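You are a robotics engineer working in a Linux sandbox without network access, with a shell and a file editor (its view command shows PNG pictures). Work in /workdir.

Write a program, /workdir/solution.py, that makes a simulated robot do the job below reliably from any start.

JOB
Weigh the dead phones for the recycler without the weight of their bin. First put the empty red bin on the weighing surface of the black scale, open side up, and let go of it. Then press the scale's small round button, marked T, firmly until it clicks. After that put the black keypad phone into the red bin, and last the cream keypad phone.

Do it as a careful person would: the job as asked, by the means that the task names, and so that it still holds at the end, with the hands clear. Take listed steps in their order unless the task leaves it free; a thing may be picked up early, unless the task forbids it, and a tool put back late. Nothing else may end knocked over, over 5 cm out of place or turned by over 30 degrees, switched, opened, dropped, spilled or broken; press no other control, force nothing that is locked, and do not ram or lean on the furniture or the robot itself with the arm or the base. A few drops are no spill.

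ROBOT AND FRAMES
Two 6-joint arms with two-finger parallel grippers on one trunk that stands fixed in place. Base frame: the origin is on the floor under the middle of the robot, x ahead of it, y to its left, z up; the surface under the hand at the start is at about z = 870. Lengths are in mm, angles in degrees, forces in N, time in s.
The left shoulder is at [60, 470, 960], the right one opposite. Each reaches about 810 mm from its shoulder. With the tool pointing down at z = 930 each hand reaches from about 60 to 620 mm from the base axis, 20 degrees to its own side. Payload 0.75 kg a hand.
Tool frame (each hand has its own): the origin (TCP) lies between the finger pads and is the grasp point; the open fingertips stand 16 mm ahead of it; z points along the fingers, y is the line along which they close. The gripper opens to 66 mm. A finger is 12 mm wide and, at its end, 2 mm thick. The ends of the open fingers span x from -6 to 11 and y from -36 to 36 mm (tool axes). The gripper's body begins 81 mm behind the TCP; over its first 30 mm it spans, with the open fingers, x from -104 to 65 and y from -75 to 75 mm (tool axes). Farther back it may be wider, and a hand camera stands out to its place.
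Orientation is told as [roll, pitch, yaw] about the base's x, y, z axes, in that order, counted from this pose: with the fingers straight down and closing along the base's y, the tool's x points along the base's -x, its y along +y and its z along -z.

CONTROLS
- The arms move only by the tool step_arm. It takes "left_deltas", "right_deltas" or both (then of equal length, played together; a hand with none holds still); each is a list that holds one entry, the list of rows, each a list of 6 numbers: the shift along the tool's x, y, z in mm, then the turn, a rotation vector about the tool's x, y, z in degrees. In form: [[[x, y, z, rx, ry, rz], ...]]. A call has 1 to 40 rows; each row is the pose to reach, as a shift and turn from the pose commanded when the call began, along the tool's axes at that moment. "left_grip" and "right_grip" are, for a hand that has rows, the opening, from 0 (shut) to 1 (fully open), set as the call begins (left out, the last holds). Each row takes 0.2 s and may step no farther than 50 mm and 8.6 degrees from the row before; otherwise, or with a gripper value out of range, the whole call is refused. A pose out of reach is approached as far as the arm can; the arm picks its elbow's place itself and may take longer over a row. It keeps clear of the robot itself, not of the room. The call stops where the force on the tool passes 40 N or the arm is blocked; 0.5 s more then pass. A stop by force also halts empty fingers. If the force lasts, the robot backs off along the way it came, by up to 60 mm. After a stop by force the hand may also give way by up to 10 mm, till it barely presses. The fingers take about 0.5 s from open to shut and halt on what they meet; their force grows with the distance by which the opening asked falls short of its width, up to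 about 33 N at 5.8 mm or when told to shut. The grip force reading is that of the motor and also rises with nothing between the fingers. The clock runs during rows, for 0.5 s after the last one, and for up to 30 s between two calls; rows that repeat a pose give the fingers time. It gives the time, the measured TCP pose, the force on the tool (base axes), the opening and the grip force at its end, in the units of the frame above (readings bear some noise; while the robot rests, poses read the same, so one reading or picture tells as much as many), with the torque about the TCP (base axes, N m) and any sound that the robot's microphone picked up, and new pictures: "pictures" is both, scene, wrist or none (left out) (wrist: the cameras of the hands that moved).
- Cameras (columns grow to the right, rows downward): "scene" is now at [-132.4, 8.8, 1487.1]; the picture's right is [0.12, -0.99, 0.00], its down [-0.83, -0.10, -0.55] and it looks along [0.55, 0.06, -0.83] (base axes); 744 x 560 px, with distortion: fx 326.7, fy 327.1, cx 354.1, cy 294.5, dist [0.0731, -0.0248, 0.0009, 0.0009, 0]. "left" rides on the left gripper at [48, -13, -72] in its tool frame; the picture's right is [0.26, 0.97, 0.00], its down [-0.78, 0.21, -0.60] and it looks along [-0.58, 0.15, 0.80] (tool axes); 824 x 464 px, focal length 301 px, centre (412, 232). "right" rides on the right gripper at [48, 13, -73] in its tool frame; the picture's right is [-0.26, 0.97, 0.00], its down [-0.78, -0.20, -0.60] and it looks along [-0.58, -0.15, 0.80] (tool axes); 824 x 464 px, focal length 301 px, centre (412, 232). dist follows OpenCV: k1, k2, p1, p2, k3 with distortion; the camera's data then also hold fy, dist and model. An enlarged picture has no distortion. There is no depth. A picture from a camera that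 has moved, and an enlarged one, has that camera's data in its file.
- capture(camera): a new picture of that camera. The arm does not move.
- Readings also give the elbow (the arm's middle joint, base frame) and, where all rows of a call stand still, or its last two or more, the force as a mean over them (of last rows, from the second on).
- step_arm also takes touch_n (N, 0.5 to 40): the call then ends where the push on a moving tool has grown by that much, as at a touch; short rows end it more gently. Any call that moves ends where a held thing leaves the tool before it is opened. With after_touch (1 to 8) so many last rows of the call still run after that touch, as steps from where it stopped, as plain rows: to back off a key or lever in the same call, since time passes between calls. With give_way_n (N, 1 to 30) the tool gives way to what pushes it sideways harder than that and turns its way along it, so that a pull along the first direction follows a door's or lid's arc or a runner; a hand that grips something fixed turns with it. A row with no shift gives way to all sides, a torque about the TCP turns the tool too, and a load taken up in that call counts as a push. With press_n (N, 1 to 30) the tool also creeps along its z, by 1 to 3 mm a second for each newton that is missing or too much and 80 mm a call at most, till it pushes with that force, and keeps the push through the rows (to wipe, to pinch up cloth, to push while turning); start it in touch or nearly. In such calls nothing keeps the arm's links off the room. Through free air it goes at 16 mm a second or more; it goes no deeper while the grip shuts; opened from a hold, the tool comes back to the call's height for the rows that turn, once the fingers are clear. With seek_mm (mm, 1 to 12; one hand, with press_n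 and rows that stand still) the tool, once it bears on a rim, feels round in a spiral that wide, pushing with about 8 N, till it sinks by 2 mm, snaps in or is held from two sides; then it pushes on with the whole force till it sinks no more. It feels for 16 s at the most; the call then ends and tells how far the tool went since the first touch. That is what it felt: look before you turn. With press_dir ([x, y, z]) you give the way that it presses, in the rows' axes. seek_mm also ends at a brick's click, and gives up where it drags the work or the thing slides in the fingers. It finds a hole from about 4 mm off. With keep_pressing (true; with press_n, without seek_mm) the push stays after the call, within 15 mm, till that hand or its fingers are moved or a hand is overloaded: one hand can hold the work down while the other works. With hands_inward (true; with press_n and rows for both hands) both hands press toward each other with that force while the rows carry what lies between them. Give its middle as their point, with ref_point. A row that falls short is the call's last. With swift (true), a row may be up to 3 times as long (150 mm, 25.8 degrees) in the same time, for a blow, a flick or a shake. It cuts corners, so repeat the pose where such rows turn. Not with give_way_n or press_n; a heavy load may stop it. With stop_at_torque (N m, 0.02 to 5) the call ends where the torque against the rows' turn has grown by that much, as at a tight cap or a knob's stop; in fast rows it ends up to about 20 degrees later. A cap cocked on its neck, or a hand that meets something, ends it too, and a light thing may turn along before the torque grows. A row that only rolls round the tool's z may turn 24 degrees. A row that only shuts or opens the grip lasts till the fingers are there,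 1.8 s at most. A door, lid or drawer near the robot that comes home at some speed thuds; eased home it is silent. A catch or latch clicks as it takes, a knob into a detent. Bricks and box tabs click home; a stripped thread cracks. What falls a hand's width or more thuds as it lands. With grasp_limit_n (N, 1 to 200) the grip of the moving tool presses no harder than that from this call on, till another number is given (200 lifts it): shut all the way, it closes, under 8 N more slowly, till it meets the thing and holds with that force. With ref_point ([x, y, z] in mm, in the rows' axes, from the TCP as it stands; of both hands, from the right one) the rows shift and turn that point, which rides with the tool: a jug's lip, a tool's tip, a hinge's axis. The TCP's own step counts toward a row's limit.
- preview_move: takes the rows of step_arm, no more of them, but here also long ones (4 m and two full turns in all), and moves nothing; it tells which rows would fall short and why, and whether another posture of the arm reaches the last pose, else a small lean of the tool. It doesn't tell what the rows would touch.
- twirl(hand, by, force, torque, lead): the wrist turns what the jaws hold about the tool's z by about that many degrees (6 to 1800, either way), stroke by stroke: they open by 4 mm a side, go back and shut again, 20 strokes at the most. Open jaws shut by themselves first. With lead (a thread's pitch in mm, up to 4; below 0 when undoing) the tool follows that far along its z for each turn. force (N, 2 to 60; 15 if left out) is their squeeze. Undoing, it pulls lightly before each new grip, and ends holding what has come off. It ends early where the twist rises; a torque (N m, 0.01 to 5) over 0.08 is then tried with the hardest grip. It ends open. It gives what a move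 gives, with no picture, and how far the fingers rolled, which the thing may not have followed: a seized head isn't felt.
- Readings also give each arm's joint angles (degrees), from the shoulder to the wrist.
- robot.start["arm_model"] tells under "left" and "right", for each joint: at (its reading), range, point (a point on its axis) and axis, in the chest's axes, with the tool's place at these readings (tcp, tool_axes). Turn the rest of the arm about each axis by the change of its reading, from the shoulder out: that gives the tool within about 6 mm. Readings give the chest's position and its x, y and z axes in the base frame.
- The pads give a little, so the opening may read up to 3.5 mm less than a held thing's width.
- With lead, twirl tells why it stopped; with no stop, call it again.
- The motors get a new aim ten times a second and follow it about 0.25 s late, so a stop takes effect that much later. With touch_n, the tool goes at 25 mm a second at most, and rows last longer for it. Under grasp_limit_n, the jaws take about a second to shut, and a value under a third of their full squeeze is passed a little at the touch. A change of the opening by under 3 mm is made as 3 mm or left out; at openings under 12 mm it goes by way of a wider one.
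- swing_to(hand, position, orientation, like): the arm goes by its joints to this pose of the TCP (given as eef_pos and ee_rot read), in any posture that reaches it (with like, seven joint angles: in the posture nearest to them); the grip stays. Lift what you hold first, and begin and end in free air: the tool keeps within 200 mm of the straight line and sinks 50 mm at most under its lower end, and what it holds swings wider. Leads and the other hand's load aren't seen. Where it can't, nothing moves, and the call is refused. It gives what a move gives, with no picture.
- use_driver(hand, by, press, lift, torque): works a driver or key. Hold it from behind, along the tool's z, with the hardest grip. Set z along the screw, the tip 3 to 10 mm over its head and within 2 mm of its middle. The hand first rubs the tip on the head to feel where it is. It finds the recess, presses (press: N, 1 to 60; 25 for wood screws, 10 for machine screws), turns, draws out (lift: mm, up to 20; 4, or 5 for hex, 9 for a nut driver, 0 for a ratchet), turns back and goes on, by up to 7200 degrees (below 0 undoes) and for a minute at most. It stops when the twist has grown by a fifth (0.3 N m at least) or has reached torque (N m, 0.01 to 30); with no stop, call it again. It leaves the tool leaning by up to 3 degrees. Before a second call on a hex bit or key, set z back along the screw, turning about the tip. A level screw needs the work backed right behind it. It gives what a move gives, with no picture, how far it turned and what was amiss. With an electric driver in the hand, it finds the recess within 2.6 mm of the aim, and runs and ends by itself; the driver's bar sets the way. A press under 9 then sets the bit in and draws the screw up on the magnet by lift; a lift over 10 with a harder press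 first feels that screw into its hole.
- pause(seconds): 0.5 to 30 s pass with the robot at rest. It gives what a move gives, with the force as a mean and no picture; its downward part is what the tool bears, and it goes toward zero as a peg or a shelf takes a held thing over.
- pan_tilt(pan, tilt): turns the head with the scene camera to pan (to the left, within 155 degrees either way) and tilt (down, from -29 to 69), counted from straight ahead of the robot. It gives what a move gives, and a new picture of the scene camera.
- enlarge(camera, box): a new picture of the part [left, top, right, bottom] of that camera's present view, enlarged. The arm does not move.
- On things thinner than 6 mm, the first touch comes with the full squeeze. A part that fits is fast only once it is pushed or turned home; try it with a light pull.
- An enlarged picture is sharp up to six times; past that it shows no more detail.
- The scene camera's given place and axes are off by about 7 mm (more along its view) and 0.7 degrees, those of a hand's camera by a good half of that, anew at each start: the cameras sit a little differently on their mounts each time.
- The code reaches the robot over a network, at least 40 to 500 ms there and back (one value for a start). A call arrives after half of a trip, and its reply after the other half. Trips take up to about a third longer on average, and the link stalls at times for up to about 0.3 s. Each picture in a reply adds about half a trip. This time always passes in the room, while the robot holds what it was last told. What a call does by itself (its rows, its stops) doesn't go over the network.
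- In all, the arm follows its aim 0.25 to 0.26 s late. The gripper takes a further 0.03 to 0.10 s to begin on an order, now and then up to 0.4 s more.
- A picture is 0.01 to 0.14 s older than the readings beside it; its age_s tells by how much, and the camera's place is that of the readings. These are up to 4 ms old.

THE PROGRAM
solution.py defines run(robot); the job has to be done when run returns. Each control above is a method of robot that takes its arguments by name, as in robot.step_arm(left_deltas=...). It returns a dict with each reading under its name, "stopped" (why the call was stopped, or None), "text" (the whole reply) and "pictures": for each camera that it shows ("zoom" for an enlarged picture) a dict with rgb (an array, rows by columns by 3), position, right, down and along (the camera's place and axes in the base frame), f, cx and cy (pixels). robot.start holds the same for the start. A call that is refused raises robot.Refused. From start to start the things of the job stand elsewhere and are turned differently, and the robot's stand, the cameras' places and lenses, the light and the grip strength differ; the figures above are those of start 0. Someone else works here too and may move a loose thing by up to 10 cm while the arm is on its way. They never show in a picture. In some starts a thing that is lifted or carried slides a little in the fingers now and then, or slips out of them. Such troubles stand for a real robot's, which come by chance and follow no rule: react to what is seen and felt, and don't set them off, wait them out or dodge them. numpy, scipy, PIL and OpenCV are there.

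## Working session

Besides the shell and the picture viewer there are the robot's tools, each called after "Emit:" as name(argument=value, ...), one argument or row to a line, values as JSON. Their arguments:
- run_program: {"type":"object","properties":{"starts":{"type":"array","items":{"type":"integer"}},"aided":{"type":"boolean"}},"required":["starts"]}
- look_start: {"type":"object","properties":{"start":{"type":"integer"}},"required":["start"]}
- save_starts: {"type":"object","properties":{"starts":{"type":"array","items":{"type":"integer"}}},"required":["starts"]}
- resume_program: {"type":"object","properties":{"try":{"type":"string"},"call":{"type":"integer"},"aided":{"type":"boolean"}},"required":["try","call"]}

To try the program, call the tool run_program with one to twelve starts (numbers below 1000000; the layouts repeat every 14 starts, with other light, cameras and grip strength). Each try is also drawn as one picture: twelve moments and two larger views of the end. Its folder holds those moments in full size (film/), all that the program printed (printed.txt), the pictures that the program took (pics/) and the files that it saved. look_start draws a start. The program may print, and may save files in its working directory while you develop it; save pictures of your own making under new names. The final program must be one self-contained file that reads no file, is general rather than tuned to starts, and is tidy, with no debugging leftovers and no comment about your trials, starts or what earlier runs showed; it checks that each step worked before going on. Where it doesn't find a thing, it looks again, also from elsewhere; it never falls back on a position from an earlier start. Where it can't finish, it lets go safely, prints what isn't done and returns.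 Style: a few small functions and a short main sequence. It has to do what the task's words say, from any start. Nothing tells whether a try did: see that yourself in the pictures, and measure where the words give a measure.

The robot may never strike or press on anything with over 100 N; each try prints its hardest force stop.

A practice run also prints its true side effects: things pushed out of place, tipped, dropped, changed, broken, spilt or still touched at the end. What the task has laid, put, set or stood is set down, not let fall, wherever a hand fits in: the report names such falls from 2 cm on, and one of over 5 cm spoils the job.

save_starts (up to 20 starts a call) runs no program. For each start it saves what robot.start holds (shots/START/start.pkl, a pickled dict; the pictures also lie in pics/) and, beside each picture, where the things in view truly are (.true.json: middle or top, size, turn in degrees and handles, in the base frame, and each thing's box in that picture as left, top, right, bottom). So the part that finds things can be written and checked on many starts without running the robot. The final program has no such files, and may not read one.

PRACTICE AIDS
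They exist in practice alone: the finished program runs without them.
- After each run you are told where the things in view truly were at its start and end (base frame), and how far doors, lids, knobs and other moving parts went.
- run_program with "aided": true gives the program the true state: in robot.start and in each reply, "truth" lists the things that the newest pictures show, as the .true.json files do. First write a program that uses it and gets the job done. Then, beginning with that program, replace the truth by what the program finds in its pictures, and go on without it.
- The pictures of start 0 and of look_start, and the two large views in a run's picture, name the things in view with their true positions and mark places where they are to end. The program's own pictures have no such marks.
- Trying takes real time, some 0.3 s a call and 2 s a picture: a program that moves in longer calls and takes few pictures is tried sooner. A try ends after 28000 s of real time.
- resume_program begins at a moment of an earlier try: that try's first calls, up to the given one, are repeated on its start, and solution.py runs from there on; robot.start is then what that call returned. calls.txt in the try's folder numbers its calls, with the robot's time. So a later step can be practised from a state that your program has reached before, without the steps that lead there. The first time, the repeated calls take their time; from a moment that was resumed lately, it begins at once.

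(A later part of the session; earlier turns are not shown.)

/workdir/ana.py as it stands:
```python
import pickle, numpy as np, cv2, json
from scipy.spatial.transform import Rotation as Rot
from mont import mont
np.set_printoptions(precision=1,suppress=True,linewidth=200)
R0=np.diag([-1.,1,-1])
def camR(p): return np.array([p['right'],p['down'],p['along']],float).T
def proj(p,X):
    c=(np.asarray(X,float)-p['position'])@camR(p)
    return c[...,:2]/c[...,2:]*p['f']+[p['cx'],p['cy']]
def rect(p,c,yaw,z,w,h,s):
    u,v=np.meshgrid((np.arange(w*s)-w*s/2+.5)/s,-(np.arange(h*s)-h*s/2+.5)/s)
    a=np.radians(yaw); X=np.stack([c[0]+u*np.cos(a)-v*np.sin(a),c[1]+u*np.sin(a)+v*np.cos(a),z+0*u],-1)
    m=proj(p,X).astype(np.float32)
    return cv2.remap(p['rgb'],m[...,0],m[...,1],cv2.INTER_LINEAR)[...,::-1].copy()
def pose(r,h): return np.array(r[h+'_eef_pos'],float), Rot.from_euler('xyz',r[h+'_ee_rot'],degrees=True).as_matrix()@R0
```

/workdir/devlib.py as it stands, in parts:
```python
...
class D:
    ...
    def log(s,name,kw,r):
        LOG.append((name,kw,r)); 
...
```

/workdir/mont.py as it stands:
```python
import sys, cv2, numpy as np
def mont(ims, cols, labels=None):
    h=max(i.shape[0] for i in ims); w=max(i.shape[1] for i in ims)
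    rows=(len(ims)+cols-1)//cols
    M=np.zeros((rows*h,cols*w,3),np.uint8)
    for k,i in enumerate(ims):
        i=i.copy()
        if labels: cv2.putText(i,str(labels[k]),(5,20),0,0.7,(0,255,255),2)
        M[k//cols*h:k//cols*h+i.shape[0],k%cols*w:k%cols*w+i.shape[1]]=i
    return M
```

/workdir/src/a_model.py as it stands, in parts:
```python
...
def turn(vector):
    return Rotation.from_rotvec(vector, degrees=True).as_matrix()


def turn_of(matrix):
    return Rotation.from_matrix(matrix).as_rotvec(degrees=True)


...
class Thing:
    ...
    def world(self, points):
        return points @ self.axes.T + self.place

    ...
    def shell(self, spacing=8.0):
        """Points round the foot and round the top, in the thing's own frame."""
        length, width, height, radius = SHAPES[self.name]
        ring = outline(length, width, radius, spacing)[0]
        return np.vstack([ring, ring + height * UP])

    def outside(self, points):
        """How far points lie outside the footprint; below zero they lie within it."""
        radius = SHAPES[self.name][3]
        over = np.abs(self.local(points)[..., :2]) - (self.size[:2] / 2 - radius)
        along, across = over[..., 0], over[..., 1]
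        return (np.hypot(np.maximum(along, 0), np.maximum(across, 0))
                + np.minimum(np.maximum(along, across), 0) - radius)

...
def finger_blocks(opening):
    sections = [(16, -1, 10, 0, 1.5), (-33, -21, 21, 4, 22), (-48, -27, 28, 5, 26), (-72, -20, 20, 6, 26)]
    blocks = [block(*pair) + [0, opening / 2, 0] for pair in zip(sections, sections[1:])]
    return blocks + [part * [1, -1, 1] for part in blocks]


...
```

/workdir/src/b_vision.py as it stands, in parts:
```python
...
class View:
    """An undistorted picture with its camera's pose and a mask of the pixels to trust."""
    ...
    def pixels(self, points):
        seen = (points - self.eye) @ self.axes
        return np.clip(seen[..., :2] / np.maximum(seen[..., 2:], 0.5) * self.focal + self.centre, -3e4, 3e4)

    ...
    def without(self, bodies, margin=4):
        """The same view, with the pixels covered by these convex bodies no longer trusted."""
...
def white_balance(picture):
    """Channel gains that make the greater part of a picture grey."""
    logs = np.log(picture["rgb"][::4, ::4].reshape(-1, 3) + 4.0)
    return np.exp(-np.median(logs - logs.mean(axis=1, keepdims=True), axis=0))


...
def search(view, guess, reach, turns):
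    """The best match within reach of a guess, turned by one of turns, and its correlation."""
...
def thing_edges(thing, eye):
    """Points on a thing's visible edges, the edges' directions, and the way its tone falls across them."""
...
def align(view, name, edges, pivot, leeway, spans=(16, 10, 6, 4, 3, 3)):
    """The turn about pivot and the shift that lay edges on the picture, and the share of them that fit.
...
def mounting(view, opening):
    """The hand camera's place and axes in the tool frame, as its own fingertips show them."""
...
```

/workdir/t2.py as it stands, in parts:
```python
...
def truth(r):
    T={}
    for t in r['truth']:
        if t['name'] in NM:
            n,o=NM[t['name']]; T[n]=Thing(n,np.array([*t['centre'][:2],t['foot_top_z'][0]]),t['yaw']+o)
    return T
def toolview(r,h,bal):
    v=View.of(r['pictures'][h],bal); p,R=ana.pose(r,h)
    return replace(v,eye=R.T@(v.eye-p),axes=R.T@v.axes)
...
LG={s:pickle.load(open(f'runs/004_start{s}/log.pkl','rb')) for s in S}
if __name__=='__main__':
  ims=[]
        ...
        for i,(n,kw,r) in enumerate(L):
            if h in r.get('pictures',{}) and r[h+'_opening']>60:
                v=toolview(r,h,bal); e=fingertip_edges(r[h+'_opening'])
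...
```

View /workdir/v/a.jpg

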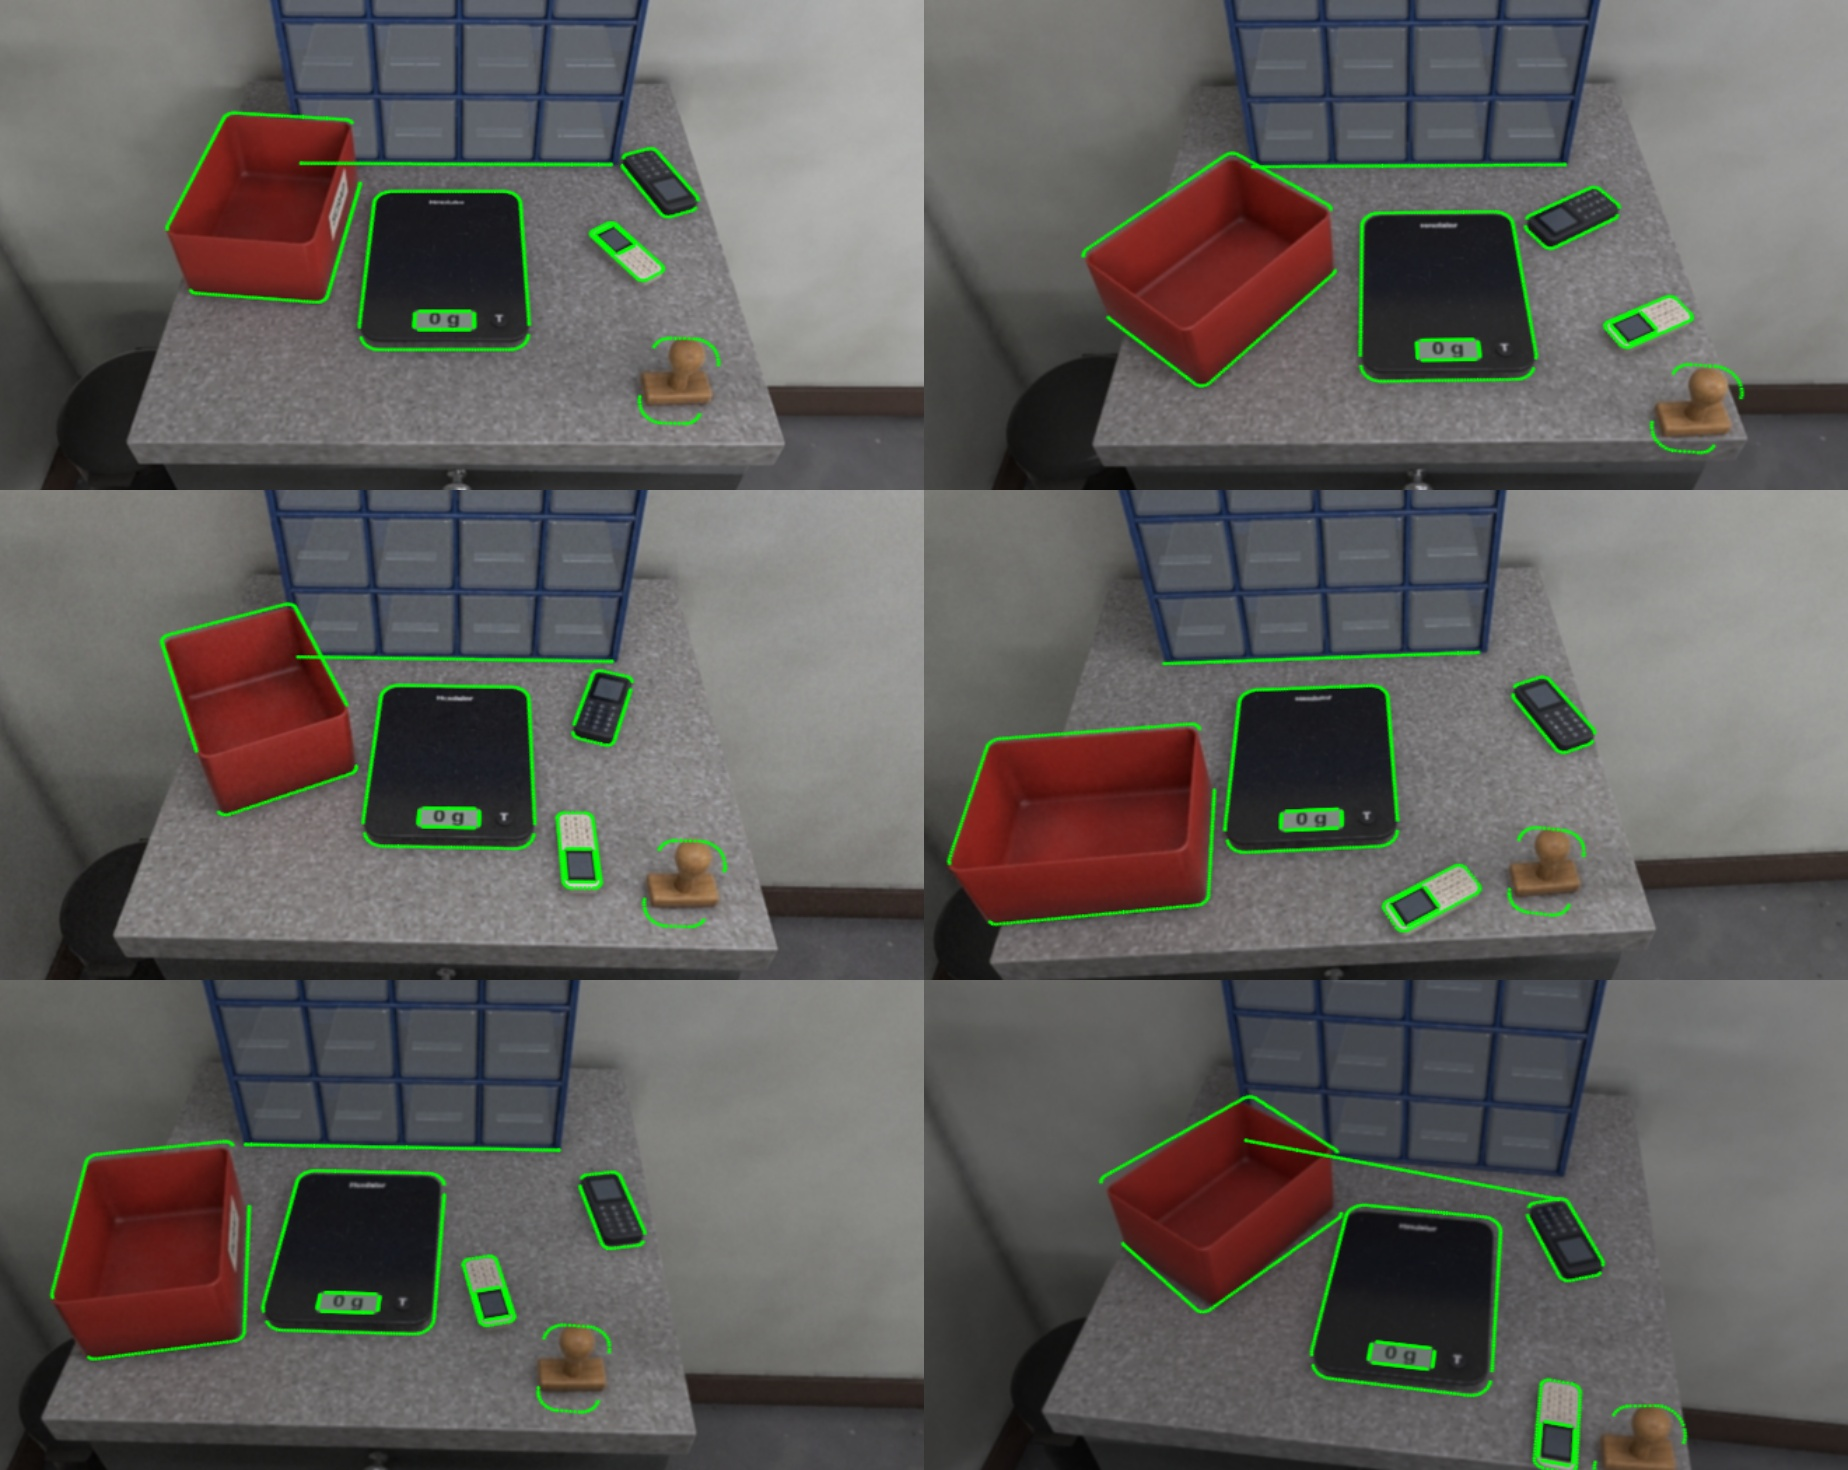

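```bash
cd /workdir && cat > t6.py <<'EOF'
from t2 import *
def handview(r,h,bal,mount):
    v=View.of(r['pictures'][h],bal); p,R=ana.pose(r,h)
    v=replace(v,eye=p+R@mount[0],axes=R@mount[1])
    return v.without([b@R.T+p for b in finger_blocks(r[h+'_opening'])],5),p,R
def mounts(L):
    M={}
    for i,h in [(1,'left'),(2,'right')]:
        r=L[i][2]; bal=white_balance(r['pictures'][h]); M[h]=(bal,mounting(toolview(r,h,bal),r[h+'_opening']))
    return M
if __name__=='__main__':
  ims=[]; lab=[]
  for s in S:
    L=LG[s]; M=mounts(L); TT=truth(L[0][2])
    for i,(n,kw,r) in enumerate(L):
        if 'truth' in r: TT.update(truth(r))
        if i<5: continue
        for h in r.get('pictures',{}):
            v,p,R=handview(r,h,*M[h])
            near=min([t for t in TT.values() if t.name!='stamp'],key=lambda t:t.outside(p))
            if near.name=='bin' and h=='right': continue
            for nm in {near.name}:
                t=TT[nm]; others=[o.world(o.shell()) for o in TT.values() if o.name in('bin','stamp','scale') and o is not t]
                vv=v.without(others,6) if nm!='bin' else v
                g,sc=search(vv,t,50,range(-12,13,4))
                e=thing_edges(g,v.eye)
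                Q,sh,q=align(vv,nm,e,g.place,[3,3,3,8,8,8])
                Q2=Q@turn((g.yaw-t.yaw)*UP); 
                ptrue=Q2.T@(p-g.place-sh)+t.place
                print(s,i,h[0],nm[:5],f'sc{sc:.2f} fit{q:.2f}','p',np.round(p),'rpy',np.round(r[h+'_ee_rot']),'off',ptrue-p,'twist',turn_of(Q2.T),'tool',R.T@turn_of(Q2.T))
                im=np.uint8(np.clip(vv.rgb*1.2,0,255))[...,::-1].copy(); im[vv.clear==0]//=2
                for x in v.pixels((e[0]-g.place)@Q.T+g.place+sh): cv2.circle(im,tuple(np.int32(x*16)),20,(0,255,0),-1,cv2.LINE_AA,4)
                ims.append(im); lab.append(f'{s} {i}')
  pickle.dump((ims,lab),open('v/ims.pkl','wb'))
  cv2.imwrite('v/a.jpg',mont([cv2.resize(i,None,fx=.6,fy=.6,interpolation=cv2.INTER_AREA) for i in ims[:16]],4,lab))
EOF
time python t6.py
```

```text
15 6 l bin sc0.84 fit1.00 p [ 409.  247. 1031.] rpy [  0.   0. -94.] off [-2.  -1.1  0.2] twist [-1.6 -0.4 -0.3] tool [-0.5 -1.5  0.3]
15 8 l bin sc0.74 fit0.96 p [410. 248. 985.] rpy [ -0.   0. -93.] off [-0.9 -2.9  0.7] twist [-1.5 -0.1  0.2] tool [-0.2 -1.5 -0.2]
15 12 l scale sc0.77 fit0.92 p [ 362.   27. 1023.] rpy [ -0. -16. -20.] off [-0.4 -3.1  2.7] twist [-1.3  0.1  0.1] tool [ 1.2 -0.4 -0.4]
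15 15 r scale sc0.68 fit0.62 p [ 351.  -30. 1021.] rpy [ -0. -15.   0.] off [31.2  8.9  5. ] twist [-2.   1.1  5.5] tool [ 0.5  1.1 -5.8]
15 17 r scale sc0.55 fit0.75 p [367.  -9. 949.] rpy [ -0. -18.   0.] off [0.  7.2 1.9] twist [-1.7 -3.   7.2] tool [-0.7 -3.  -7.3]
15 23 r cream sc0.77 fit0.94 p [ 492. -151.  955.] rpy [-0.  1. 36.] off [ 2.1  1.6 -0.3] twist [ 0.3 -2.2  6.1] tool [ 1.1 -1.9 -6.1]
15 25 r cream sc0.76 fit0.99 p [ 494. -151.  925.] rpy [  0. -10.  36.] off [0.6 4.  0.4] twist [-0.6 -2.8  6.7] tool [ 0.9 -1.9 -6.9]
16 6 l bin sc0.72 fit1.00 p [ 354.  260. 1031.] rpy [-0. -0. 54.] off [3.1 0.2 1.3] twist [ 0.7 -2.  -4.5] tool [ 1.2 -1.7  4.5]
16 8 l bin sc0.64 fit1.00 p [350. 259. 989.] rpy [ 0.  0. 54.] off [ 8.2  6.7 -2.1] twist [-0.6 -0.4 -4.6] tool [0.7 0.3 4.6]
16 12 l scale sc0.65 fit0.97 p [ 334.  -52. 1025.] rpy [ -4. -20. -20.] off [-2.2 -7.7  2.1] twist [ 1.2 -4.3 -4.5] tool [-0.9 -3.3  5.3]
16 15 r scale sc0.67 fit0.92 p [ 324. -108. 1019.] rpy [ -0. -16.  -0.] off [  2.1 -13.8  -3.2] twist [-1.6  3.2 -1.8] tool [2.1 3.2 1.3]
16 17 r scale sc0.55 fit0.81 p [340. -90. 947.] rpy [ -0. -18.   0.] off [  5.3 -13.2  -2.9] twist [-1.9  2.8 -2.5] tool [2.6 2.9 1.8]
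16 23 r cream sc0.76 fit0.95 p [ 402. -239.  959.] rpy [  0.  -0. 119.] off [-2.5 -9.8  0.9] twist [ 1.3  1.8 -0.5] tool [-1.  -2.   0.5]
16 25 r cream sc0.73 fit0.93 p [ 401. -241.  923.] rpy [  0. -10. 119.] off [-1.5 -6.4  2.1] twist [ 1.3  2.3 -0.1] tool [-1.3 -2.2  0.3]
16 31 r black sc0.66 fit0.92 p [ 557. -185.  957.] rpy [  4.  -0. -56.] off [-5.3 -9.5 -0.7] twist [0.5 1.2 0.4] tool [ 0.8  1.1 -0.3]
16 33 r black sc0.69 fit0.92 p [ 560. -186.  919.] rpy [  2. -10. -56.] off [-3.2 -9.3  0.2] twist [ 0.5  1.5 -0.4] tool [1.  1.2 0.3]
18 6 l bin sc0.75 fit1.00 p [ 468.  316. 1030.] rpy [ 0.  0. 27.] off [ 1.4  3.2 -0.2] twist [-0.4  1.3  2.6] tool [-0.3  1.4 -2.6]
18 8 l bin sc0.66 fit0.99 p [467. 316. 985.] rpy [ 0.  0. 27.] off [-0.   1.6 -0.7] twist [0.5 0.5 2.5] tool [-0.6  0.2 -2.5]
18 12 l scale sc0.82 fit0.90 p [ 355.   22. 1026.] rpy [ -0. -16. -20.] off [3.1 2.9 2. ] twist [-0.3  1.6  3.1] tool [ 0.   1.4 -3.2]
18 15 r scale sc0.77 fit0.71 p [ 344.  -36. 1021.] rpy [ -0. -15.   0.] off [-5.  -4.8 -2.1] twist [-0.7  1.1 -1.8] tool [1.2 1.1 1.6]
18 17 r scale sc0.62 fit0.75 p [361. -20. 947.] rpy [ -0. -18.  -0.] off [ 3.1 -8.2 -3.9] twist [ 0.3  2.  -2.2] tool [0.4 2.  2.2]
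18 23 r cream sc0.75 fit1.00 p [347. -90. 961.] rpy [ 0. -0.  1.] off [ 1.4 -4.2  0.9] twist [ 0.   2.4 -2.8] tool [-0.1  2.4  2.9]
18 25 r cream sc0.81 fit0.99 p [345. -92. 922.] rpy [ -0. -10.   1.] off [ 0.7 -4.6 -0.2] twist [ 0.5  1.9 -3.3] tool [0.1 1.9 3.4]
18 31 r black sc0.65 fit0.94 p [ 554. -134.  956.] rpy [  9.  -7. -19.] off [-2.5 -2.6  1.3] twist [ 0.4  0.7 -2. ] tool [0.1 0.5 2.1]
18 33 r black sc0.69 fit0.89 p [ 558. -140.  920.] rpy [  2. -12. -20.] off [-1.3 -3.8  0.1] twist [ 0.5  1.1 -2.1] tool [0.4 1.1 2.1]
19 6 l bin sc0.63 fit0.98 p [ 313.  396. 1029.] rpy [ 0. -0.  8.] off [-5.7  2.3 -1.4] twist [ 0.1 -0.  -1.3] tool [-0.1 -0.   1.3]
19 8 l bin sc0.59 fit0.95 p [313. 393. 988.] rpy [-0. -0.  8.] off [-2.6  2.5 -1.9] twist [ 0.4  0.1 -1.3] tool [-0.4  0.1  1.3]
19 12 l scale sc0.72 fit0.72 p [ 345.   79. 1018.] rpy [  0. -15. -20.] off [-2.5 10.2 -3.7] twist [ 2.6  1.  -0.5] tool [-1.9  1.8  1.1]
19 15 r scale sc0.67 fit0.62 p [ 335.   24. 1014.] rpy [  1. -16.   0.] off [48.4  7.4  5.3] twist [ 0.8  1.  -1.3] tool [-0.5  0.9  1.5]
19 17 r scale sc0.57 fit0.73 p [348.  41. 947.] rpy [ -0. -18.  -0.] off [3.9 8.9 4.2] twist [-0.5 -3.8  3.1] tool [-0.5 -3.8 -3.1]
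19 23 r cream sc0.79 fit0.97 p [281. -24. 958.] rpy [ -0.   0. -57.] off [ 6.9  6.2 -1.3] twist [-1.8 -2.4  1.6] tool [-1.1 -2.8 -1.6]
19 25 r cream sc0.78 fit0.89 p [281. -25. 923.] rpy [ -0. -10. -57.] off [ 4.8  7.9 -0.5] twist [-2.4 -3.1  2.1] tool [-1.6 -3.7 -1.9]
19 31 r black sc0.69 fit0.94 p [ 533. -161.  958.] rpy [ 0. -2. 26.] off [ 6.5 26.7 -1.8] twist [ 0.3 -1.6  2.8] tool [ 0.4 -1.5 -2.8]
19 33 r black sc0.55 fit0.28 p [ 532. -162.  925.] rpy [  0. -10.  26.] off [17.9  4.2 -1.9] twist [-0.1 -0.4 12.5] tool [ -2.   -0.3 -12.3]
21 6 l bin sc0.86 fit1.00 p [ 314.  308. 1030.] rpy [  0.  -0. -79.] off [ 0.1  2.2 -1.6] twist [1.6 0.2 2. ] tool [-0.1  1.6 -2. ]
21 8 l bin sc0.73 fit1.00 p [314. 309. 988.] rpy [ -0.   0. -79.] off [ 0.4  3.  -1.5] twist [0.9 0.2 1.8] tool [ 0.1  0.9 -1.8]
21 12 l scale sc0.81 fit0.92 p [ 352.  115. 1020.] rpy [ -0. -15. -20.] off [ 2.9  3.9 -1.2] twist [0.7 0.1 1.9] tool [-1.   0.3 -1.7]
21 15 r scale sc0.67 fit0.63 p [ 341.   57. 1018.] rpy [  9. -21.  -0.] off [-5.3 -3.3 -4.5] twist [-0.3 -0.4 -1.3] tool [ 0.7 -0.6  1. ]
21 17 r scale sc0.63 fit0.81 p [356.  79. 950.] rpy [  8. -22.  -1.] off [ 3.7 -6.2 -3.6] twist [ 0.2  3.  -2.3] tool [0.7 2.7 2.6]
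21 23 r cream sc0.74 fit0.97 p [398.  -9. 959.] rpy [ 3. -4. 14.] off [ 1.2 -3.4  1.8] twist [ 0.2  2.5 -0.6] tool [-0.7  2.3  0.7]
21 25 r cream sc0.76 fit0.96 p [398.  -9. 924.] rpy [ -0. -10.  14.] off [ 2.5 -5.7 -0.8] twist [ 0.7  2.9 -1.3] tool [-1.1  2.6  1.5]
21 31 r black sc0.69 fit0.94 p [ 532. -148.  958.] rpy [ 2. -4. 11.] off [0.4 0.1 1.6] twist [-0.6  1.5 -1.2] tool [0.4 1.6 1.2]
21 33 r black sc0.71 fit0.99 p [ 531. -149.  926.] rpy [  0. -10.  11.] off [-0.1 -3.9  0.1] twist [ 0.8  1.9 -2.1] tool [-0.7  1.7  2.3]
22 6 l bin sc0.68 fit0.92 p [ 428.  255. 1030.] rpy [-0. -1. 55.] off [-4.2  2.   0.3] twist [ 0.4  0.6 -0.8] tool [-0.7 -0.   0.8]
22 8 l bin sc0.60 fit0.91 p [426. 255. 988.] rpy [ 0.  0. 55.] off [-2.2  2.   0.1] twist [ 0.6  0.9 -0.5] tool [-1.1  0.   0.5]
22 12 l scale sc0.74 fit0.72 p [ 295.  -14. 1021.] rpy [  0. -15. -20.] off [-5.4  9.3 -3.2] twist [2.1 1.  0.2] tool [-1.6  1.7  0.2]
22 15 r scale sc0.69 fit0.60 p [ 286.  -72. 1020.] rpy [  0. -15.   0.] off [-14.2  -1.2  -3. ] twist [ 1.5 -0.1 -4.1] tool [-0.3 -0.1  4.4]
22 17 r scale sc0.64 fit0.72 p [302. -52. 951.] rpy [  0. -18.   0.] off [-2.9 -5.7 -1.6] twist [ 2.8  4.2 -5.9] tool [-0.8  4.2  6.5]
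22 23 r cream sc0.70 fit0.88 p [ 256. -143.  959.] rpy [  0.   0. -10.] off [-7.2  3.   2.4] twist [ 0.7  1.3 -5.7] tool [-0.5  1.3  5.7]
22 25 r cream sc0.78 fit0.91 p [ 256. -145.  920.] rpy [ -0. -10. -10.] off [-4.  -2.2 -0.4] twist [ 1.6  3.4 -6.9] tool [0.2 3.6 6.9]
22 31 r black sc0.70 fit1.00 p [ 493. -174. 1004.] rpy [ 1. -6. 18.] off [-4.4  9.3  1.6] twist [ 0.2  0.9 -4.1] tool [-0.1  0.7  4.1]
22 33 r black sc0.71 fit0.92 p [ 495. -182.  922.] rpy [ -0. -10.  18.] off [-1.6  1.2  1.5] twist [ 0.8  0.3 -5.3] tool [0.1 0.1 5.4]
23 6 l bin sc0.87 fit1.00 p [ 302.  171. 1029.] rpy [  0.   0. -92.] off [-2.9 -0.7 -0.4] twist [-0.3  0.3 -1.1] tool [ 0.3 -0.3  1.1]
23 8 l bin sc0.75 fit1.00 p [305. 171. 990.] rpy [  0.   0. -91.] off [-1.9 -1.5 -0.2] twist [ 0.1  0.4 -1.1] tool [0.4 0.1 1.1]
23 12 l scale sc0.80 fit0.84 p [ 314.  -58. 1027.] rpy [ -3. -19. -20.] off [-0.4  0.7 -0.5] twist [ 0.6  0.2 -1.2] tool [-0.1  0.5  1.3]
23 15 r scale sc0.81 fit0.89 p [ 306. -115. 1021.] rpy [ -0. -15.  -0.] off [ 2.8 -3.1  0.1] twist [-0.2 -0.5 -2.7] tool [ 0.9 -0.5  2.6]
23 17 r scale sc0.67 fit0.78 p [319. -94. 949.] rpy [  0. -18.   0.] off [ 4.5 -2.5  0.8] twist [ 0.   0.5 -1.4] tool [0.4 0.5 1.3]
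23 23 r cream sc0.76 fit0.93 p [ 406. -303.  959.] rpy [ 0.  0. -2.] off [-0.8 -2.3  1.5] twist [-0.6 -0.9 -2.4] tool [ 0.5 -0.9  2.4]
23 25 r cream sc0.77 fit0.96 p [ 408. -304.  924.] rpy [  0. -10.  -2.] off [ 0.9 -1.2  0.4] twist [-0.6 -0.4 -2.4] tool [ 1.  -0.4  2.3]
23 31 r black sc0.72 fit1.00 p [ 521. -272.  975.] rpy [-1. -0. 93.] off [-0.3 -1.1  0.7] twist [-0.9 -0.2 -1.8] tool [0.2 1.  1.8]
23 33 r black sc0.69 fit1.00 p [ 520. -272.  937.] rpy [ -1. -11.  96.] off [-1.1 -0.1  0.5] twist [-1.2  0.2 -1.6] tool [0.  1.2 1.6]
real	0m12.640s
user	0m11.958s
sys	0m0.936s
```

```bash
cd /workdir && python - <<'EOF'
import pickle,cv2
from mont import mont
ims,lab=pickle.load(open('v/ims.pkl','rb'))
sel=['15 8','15 15','15 17','19 12','19 15','19 17','19 31','19 33','22 15','22 23','16 8','22 8']
cv2.imwrite('v/a.jpg',mont([cv2.resize(ims[lab.index(s)],None,fx=.75,fy=.75,interpolation=cv2.INTER_AREA) for s in sel],3,sel))
EOF
```

```text
(no output)
```

View /workdir/v/a.jpg

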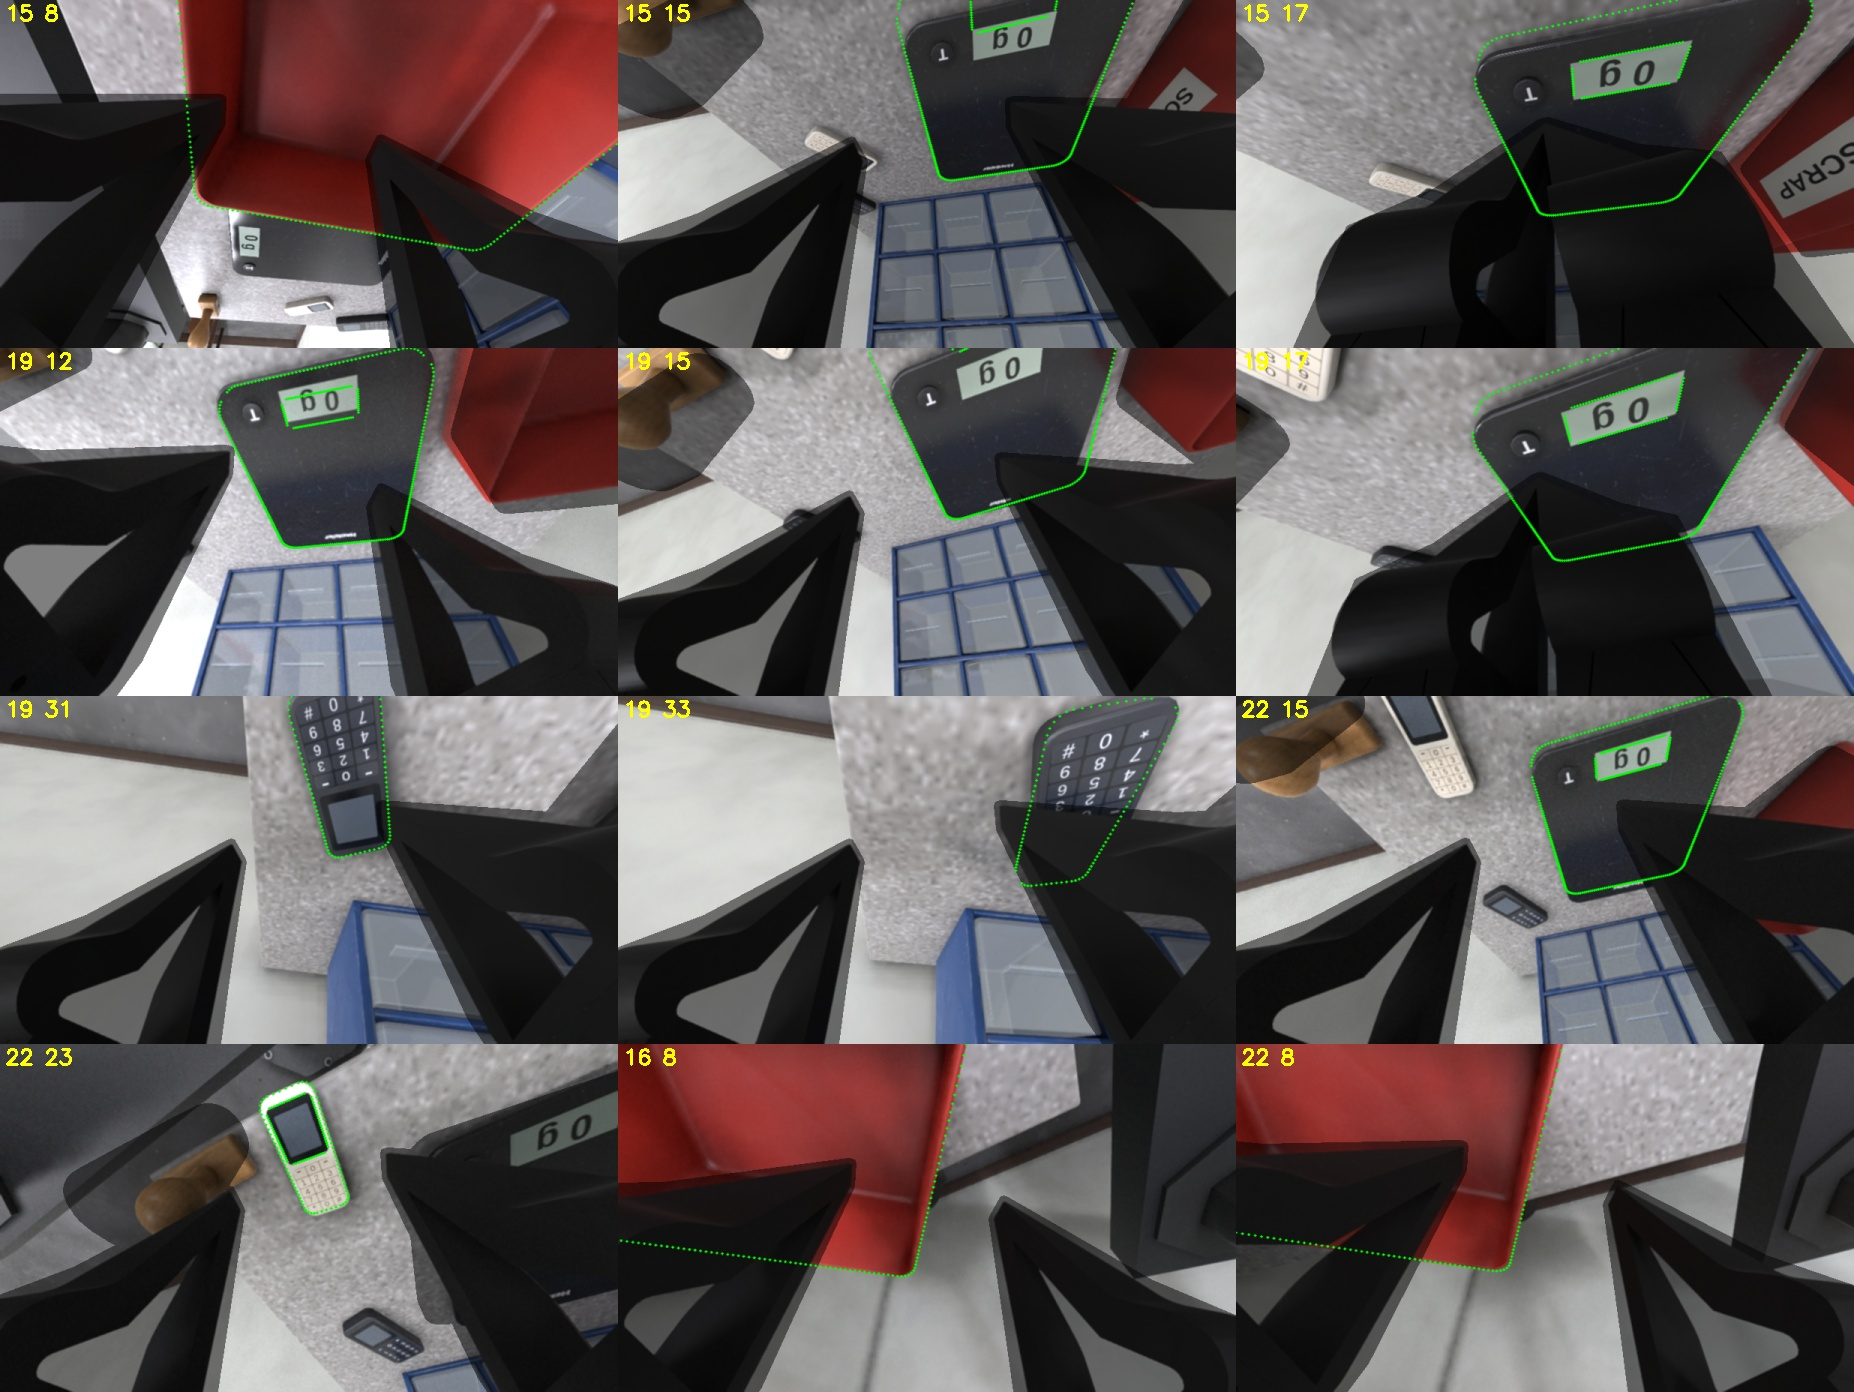

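```bash
cd /workdir && python - <<'EOF'
import pickle,numpy as np
L=pickle.load(open('runs/004_start15/log.pkl','rb')); m=L[0][2]['arm_model']['right']
for k in m: print(k,m[k])
print(L[6][2]['text'])
print({k:v for k,v in L[6][2].items() if k not in('pictures','truth','text')})
EOF
python an5.py 15 21 | cut -c1-150
```

```text
at [59.82, 15.51, 0.0, 52.49, 0.07, 112.75, 59.79]
range [[-175.0, 175.0], [-104.0, 70.0], [0.0, 0.0], [2.0, 178.0], [-175.0, 175.0], [-105.0, 126.0], [-175.0, 175.0]]
point [[60.0, -470.0, -48.0], [60.0, -470.0, 0.0], [60.0, -470.0, 0.0], [129.2, -351.0, 273.1], [222.4, -190.7, 348.1], [269.0, -110.6, 385.5], [268.2, -111.7, 280.8]]
axis [[0.0, 0.0, 1.0], [-0.8644, 0.5027, 0.0], [0.0, 0.0, 0.0], [-0.8644, 0.5027, 0.0], [0.4661, 0.8015, 0.3746], [-0.8647, 0.5024, 0.0011], [-0.0076, -0.0109, -0.9999]]
slides [False, False, False, False, False, False, False]
tcp [267.6, -112.8, 185.8]
tool_axes [[-1.0, -0.0002, 0.0068], [-0.0003, 0.9999, -0.0109], [-0.0068, -0.0109, -0.9999]]
time_s: 13.8
left_eef_pos: [408.6, 247.1, 1030.8]
left_ee_rot: [0.0, 0.0, -93.5]
left_wrist_force: [-12.4, 7.1, -5.7]
left_torque: [0.04, -0.16, 0.04]
left_opening: 65.9
left_finger_force: 0.0
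left_joint angles: [32.6, 10.7, 0.0, 81.9, 0.0, 87.5, -61.0]
left_elbow: [156.0, 407.9, 1244.0]
right_eef_pos: [261.9, -438.2, 1077.9]
right_ee_rot: [0.8, 0.4, 0.1]
right_wrist_force: [9.0, 2.6, 3.6]
right_torque: [-0.11, -0.14, -0.05]
right_opening: 65.9
right_finger_force: 0.0
right_joint angles: [8.0, -29.0, 0.0, 114.0, 0.9, 95.4, 8.0]
right_elbow: [-33.0, -483.1, 1251.0]
left joints allow a turn about the tool's z of: [110.0, -230.0]
chest position: [-0.0, 0.1, 960.1]
chest axes: [[1.0, 0.0, 0.0], [0.0, 1.0, 0.0], [0.0, 0.0, 1.0]]
head pan, tilt: [2.0, 45.9]
{'stopped': None, 'time_s': 13.8, 'left_eef_pos': [408.6, 247.1, 1030.8], 'left_ee_rot': [0.0, 0.0, -93.5], 'left_wrist_force': [-12.4, 7.1, -5.7], 'left_torque': [0.04, -0.16, 0.04], 'left_opening': 65.9, 'left_finger_force': 0.0, 'left_joint angles': [32.6, 10.7, 0.0, 81.9, 0.0, 87.5, -61.0], 'left_elbow': [156.0, 407.9, 1244.0], 'right_eef_pos': [261.9, -438.2, 1077.9], 'right_ee_rot': [0.8, 0.4, 0.1], 'right_wrist_force': [9.0, 2.6, 3.6], 'right_torque': [-0.11, -0.14, -0.05], 'right_opening': 65.9, 'right_finger_force': 0.0, 'right_joint angles': [8.0, -29.0, 0.0, 114.0, 0.9, 95.4, 8.0], 'right_elbow': [-33.0, -483.1, 1251.0], "left joints allow a turn about the tool's z of": [110.0, -230.0], 'chest position': [-0.0, 0.1, 960.1], 'chest axes': [[1.0, 0.0, 0.0], [0.0, 1.0, 0.0], [0.0, 0.0, 1.0]], 'head pan, tilt': [2.0, 45.9]}
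15 right 305.8320617593911 299.9499291548508 199.7170248126083
2 lag [ 0.04 -0.67  0.03 -0.65  0.33  0.08] dq [-51.3 -44.4  61.4   0.6 -17.5 -51.4] fkerr 0.4
14 lag [ 0.09  0.76 -0.77 -0.28  0.12 -0.01] dq [ 53.1  57.9 -56.5 -14.3  -8.5  53.1] fkerr 0.4
15 lag [-0.09  0.46 -0.22  0.19 -0.38 -0.16] dq [ 0.1  1.4 -2.5  0.   0.9 -0.2] fkerr 0.6
16 lag [ 0.12  0.54  0.76 -0.43 -0.79  0.26] dq [  0.2   5.1   4.2  -2.1 -11.1   3. ] fkerr 0.8
17 lag [ 0.01  0.35  0.8   0.03 -0.62  0.21] dq [ 0.3  0.2  1.1 -1.1 -0.7  0.5] fkerr 0.3
18 lag [-0.2  -2.19 -0.03  0.29  0.1  -0.29] dq [-1.5 -1.9 -5.8  3.5 11.  -4.3] fkerr 0.6
19 lag [-0.17 -2.43  0.4   0.01 -0.18 -0.38] dq [-0.3 -2.1 -1.6  0.5  1.1 -0.4] fkerr 0.4
20 lag [-0.07  0.37 -0.41 -0.36  0.2  -0.68] dq [-23.8   6.2 -16.   13.9  15.1 -59. ] fkerr 0.2
21 lag [ 0.3   0.56  0.2  -0.58  0.09 -0.25] dq [ 0.2  1.9 -0.4 -1.  -0.1 -0.5] fkerr 0.5
22 lag [-0.05  0.92 -0.3  -0.57  0.13  0.12] dq [  0.   -0.1  12.5  -0.2 -11.6  -0.5] fkerr 0.5
23 lag [-0.11  0.63 -0.81 -0.37  0.32  0.26] dq [-0.2  0.7 -0.1 -0.2 -0.1  0.2] fkerr 0.5
24 lag [-0.01 -2.15  0.83 -0.44 -0.84  0.17] dq [ -0.1  -5.5  19.3   0.1 -22.1   0.4] fkerr 0.4
25 lag [ 0.15 -1.99  0.53 -0.53 -0.5   0.05] dq [-0.  -2.8  1.7  0.1 -1.4 -0.1] fkerr 0.5
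26 lag [ 0.53  0.5  -0.34 -0.52  0.19  0.31] dq [  0.5   5.  -31.2  -0.   34.    0.1] fkerr 0.5
27 lag [ 0.32  0.82 -0.91 -0.3   0.33  0.26] dq [ 0.5  2.6 -1.2 -0.2  0.9  0.4] fkerr 0.3
21 right 305.88097358286274 299.9420944115714 199.80462957599357
2 lag [ 0.39 -0.7   0.46 -0.   -0.46  0.39] dq [  8.2  -9.7  22.7   0.1 -12.7   8.4] fkerr 0.5
14 lag [ 0.05 -0.   -0.87  0.38  0.17 -0.1 ] dq [ 58.6  70.5 -76.1 -15.2 -11.8  56.7] fkerr 0.8
15 lag [-0.12 -0.56 -0.24  0.97 -0.3  -0.07] dq [ 0.1  0.4 -0.9  0.2  0.4 -0.2] fkerr 0.6
16 lag [ 0.04 -0.11 -0.17  0.24 -0.32  0.48] dq [ 0.   6.6  0.2 -1.4 -6.6  1.6] fkerr 0.4
17 lag [-0.11 -0.61  0.61  0.63 -0.52  0.13] dq [ 0.2  0.8 -0.3 -1.1 -0.   1. ] fkerr 0.5
18 lag [-0.38 -2.61 -0.16  0.85  0.34 -0.27] dq [-1.1 -5.8  1.6  3.   3.9 -3. ] fkerr 0.4
19 lag [-0.29 -2.97  0.17  0.61 -0.23 -0.05] dq [-0.3 -1.4 -1.5  0.4  1.6 -0.6] fkerr 0.5
20 lag [-0.45 -2.03  0.94  0.87 -0.59 -0.42] dq [-11.2  -3.    0.4  14.5   9.3 -22.9] fkerr 0.6
21 lag [-0.23 -1.12  0.94  0.62 -0.69 -0.04] dq [-0.1 -0.1  0.6 -0.1 -0.2 -0.5] fkerr 0.9
22 lag [-0.35 -0.17  0.55  0.68 -0.56 -0.09] dq [-0.4  5.7  1.  -0.3 -1.6 -0.4] fkerr 0.9
23 lag [-0.39 -0.23  0.44  0.73 -0.48 -0.13] dq [-0.2  0.9 -0.1  0.  -0.  -0. ] fkerr 0.3
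24 lag [ 0.05 -2.97  1.07  0.16 -1.01  0.34] dq [  1.9  -0.5  12.1  -6.2 -11.5   2.7] fkerr 0.4
25 lag [-0.09 -2.85  0.67  0.65 -0.52  0.08] dq [ 0.5 -3.   1.3 -1.1 -1.1  0.8] fkerr 0.3
26 lag [-0.48 -1.73 -1.5   1.21  0.91 -0.36] dq [ -1.4  -3.7 -11.6   6.9  12.5  -2.3] fkerr 0.4
27 lag [-0.41 -0.25 -1.36  0.74  0.66 -0.36] dq [-0.3  0.  -3.1  0.9  2.1 -0.4] fkerr 0.6
28 lag [-0.32 -0.38  0.28  0.28 -0.18 -0.41] dq [-19.8   1.8  -1.5   0.3   1.7 -16.7] fkerr 0.5
29 lag [-0.15 -1.22  0.98  0.45 -0.58 -0.5 ] dq [-0.   0.2  1.3 -0.9 -0.6  0. ] fkerr 0.4
30 lag [-0.24  0.2  -0.32  0.51 -0.08 -0.06] dq [-0.3  4.4  1.   0.1 -1.6 -1.1] fkerr 0.3
31 lag [-0.31 -0.13 -0.11  0.62  0.13  0.23] dq [-0.1  1.7 -1.5  0.   0.3  0.1] fkerr 0.6
32 lag [ 0.05 -2.71  0.96  0.23 -0.95  0.45] dq [  1.1  -3.8  17.4  -3.8 -16.    2.2] fkerr 0.4
33 lag [ 0.04 -2.39  0.44  0.18 -0.4   0.25] dq [ 0.3 -2.9  1.6 -0.4 -1.6  0.5] fkerr 0.6
34 lag [-0.42 -1.81 -0.52  0.81  0.37 -0.34] dq [ -0.5  -1.1 -16.3   3.7  17.5  -1.3] fkerr 0.3
35 lag [-0.4  -0.77  0.07  0.84 -0.09 -0.16] dq [-0.4 -0.1 -2.1  0.6  1.5 -0.7] fkerr 0.5
```

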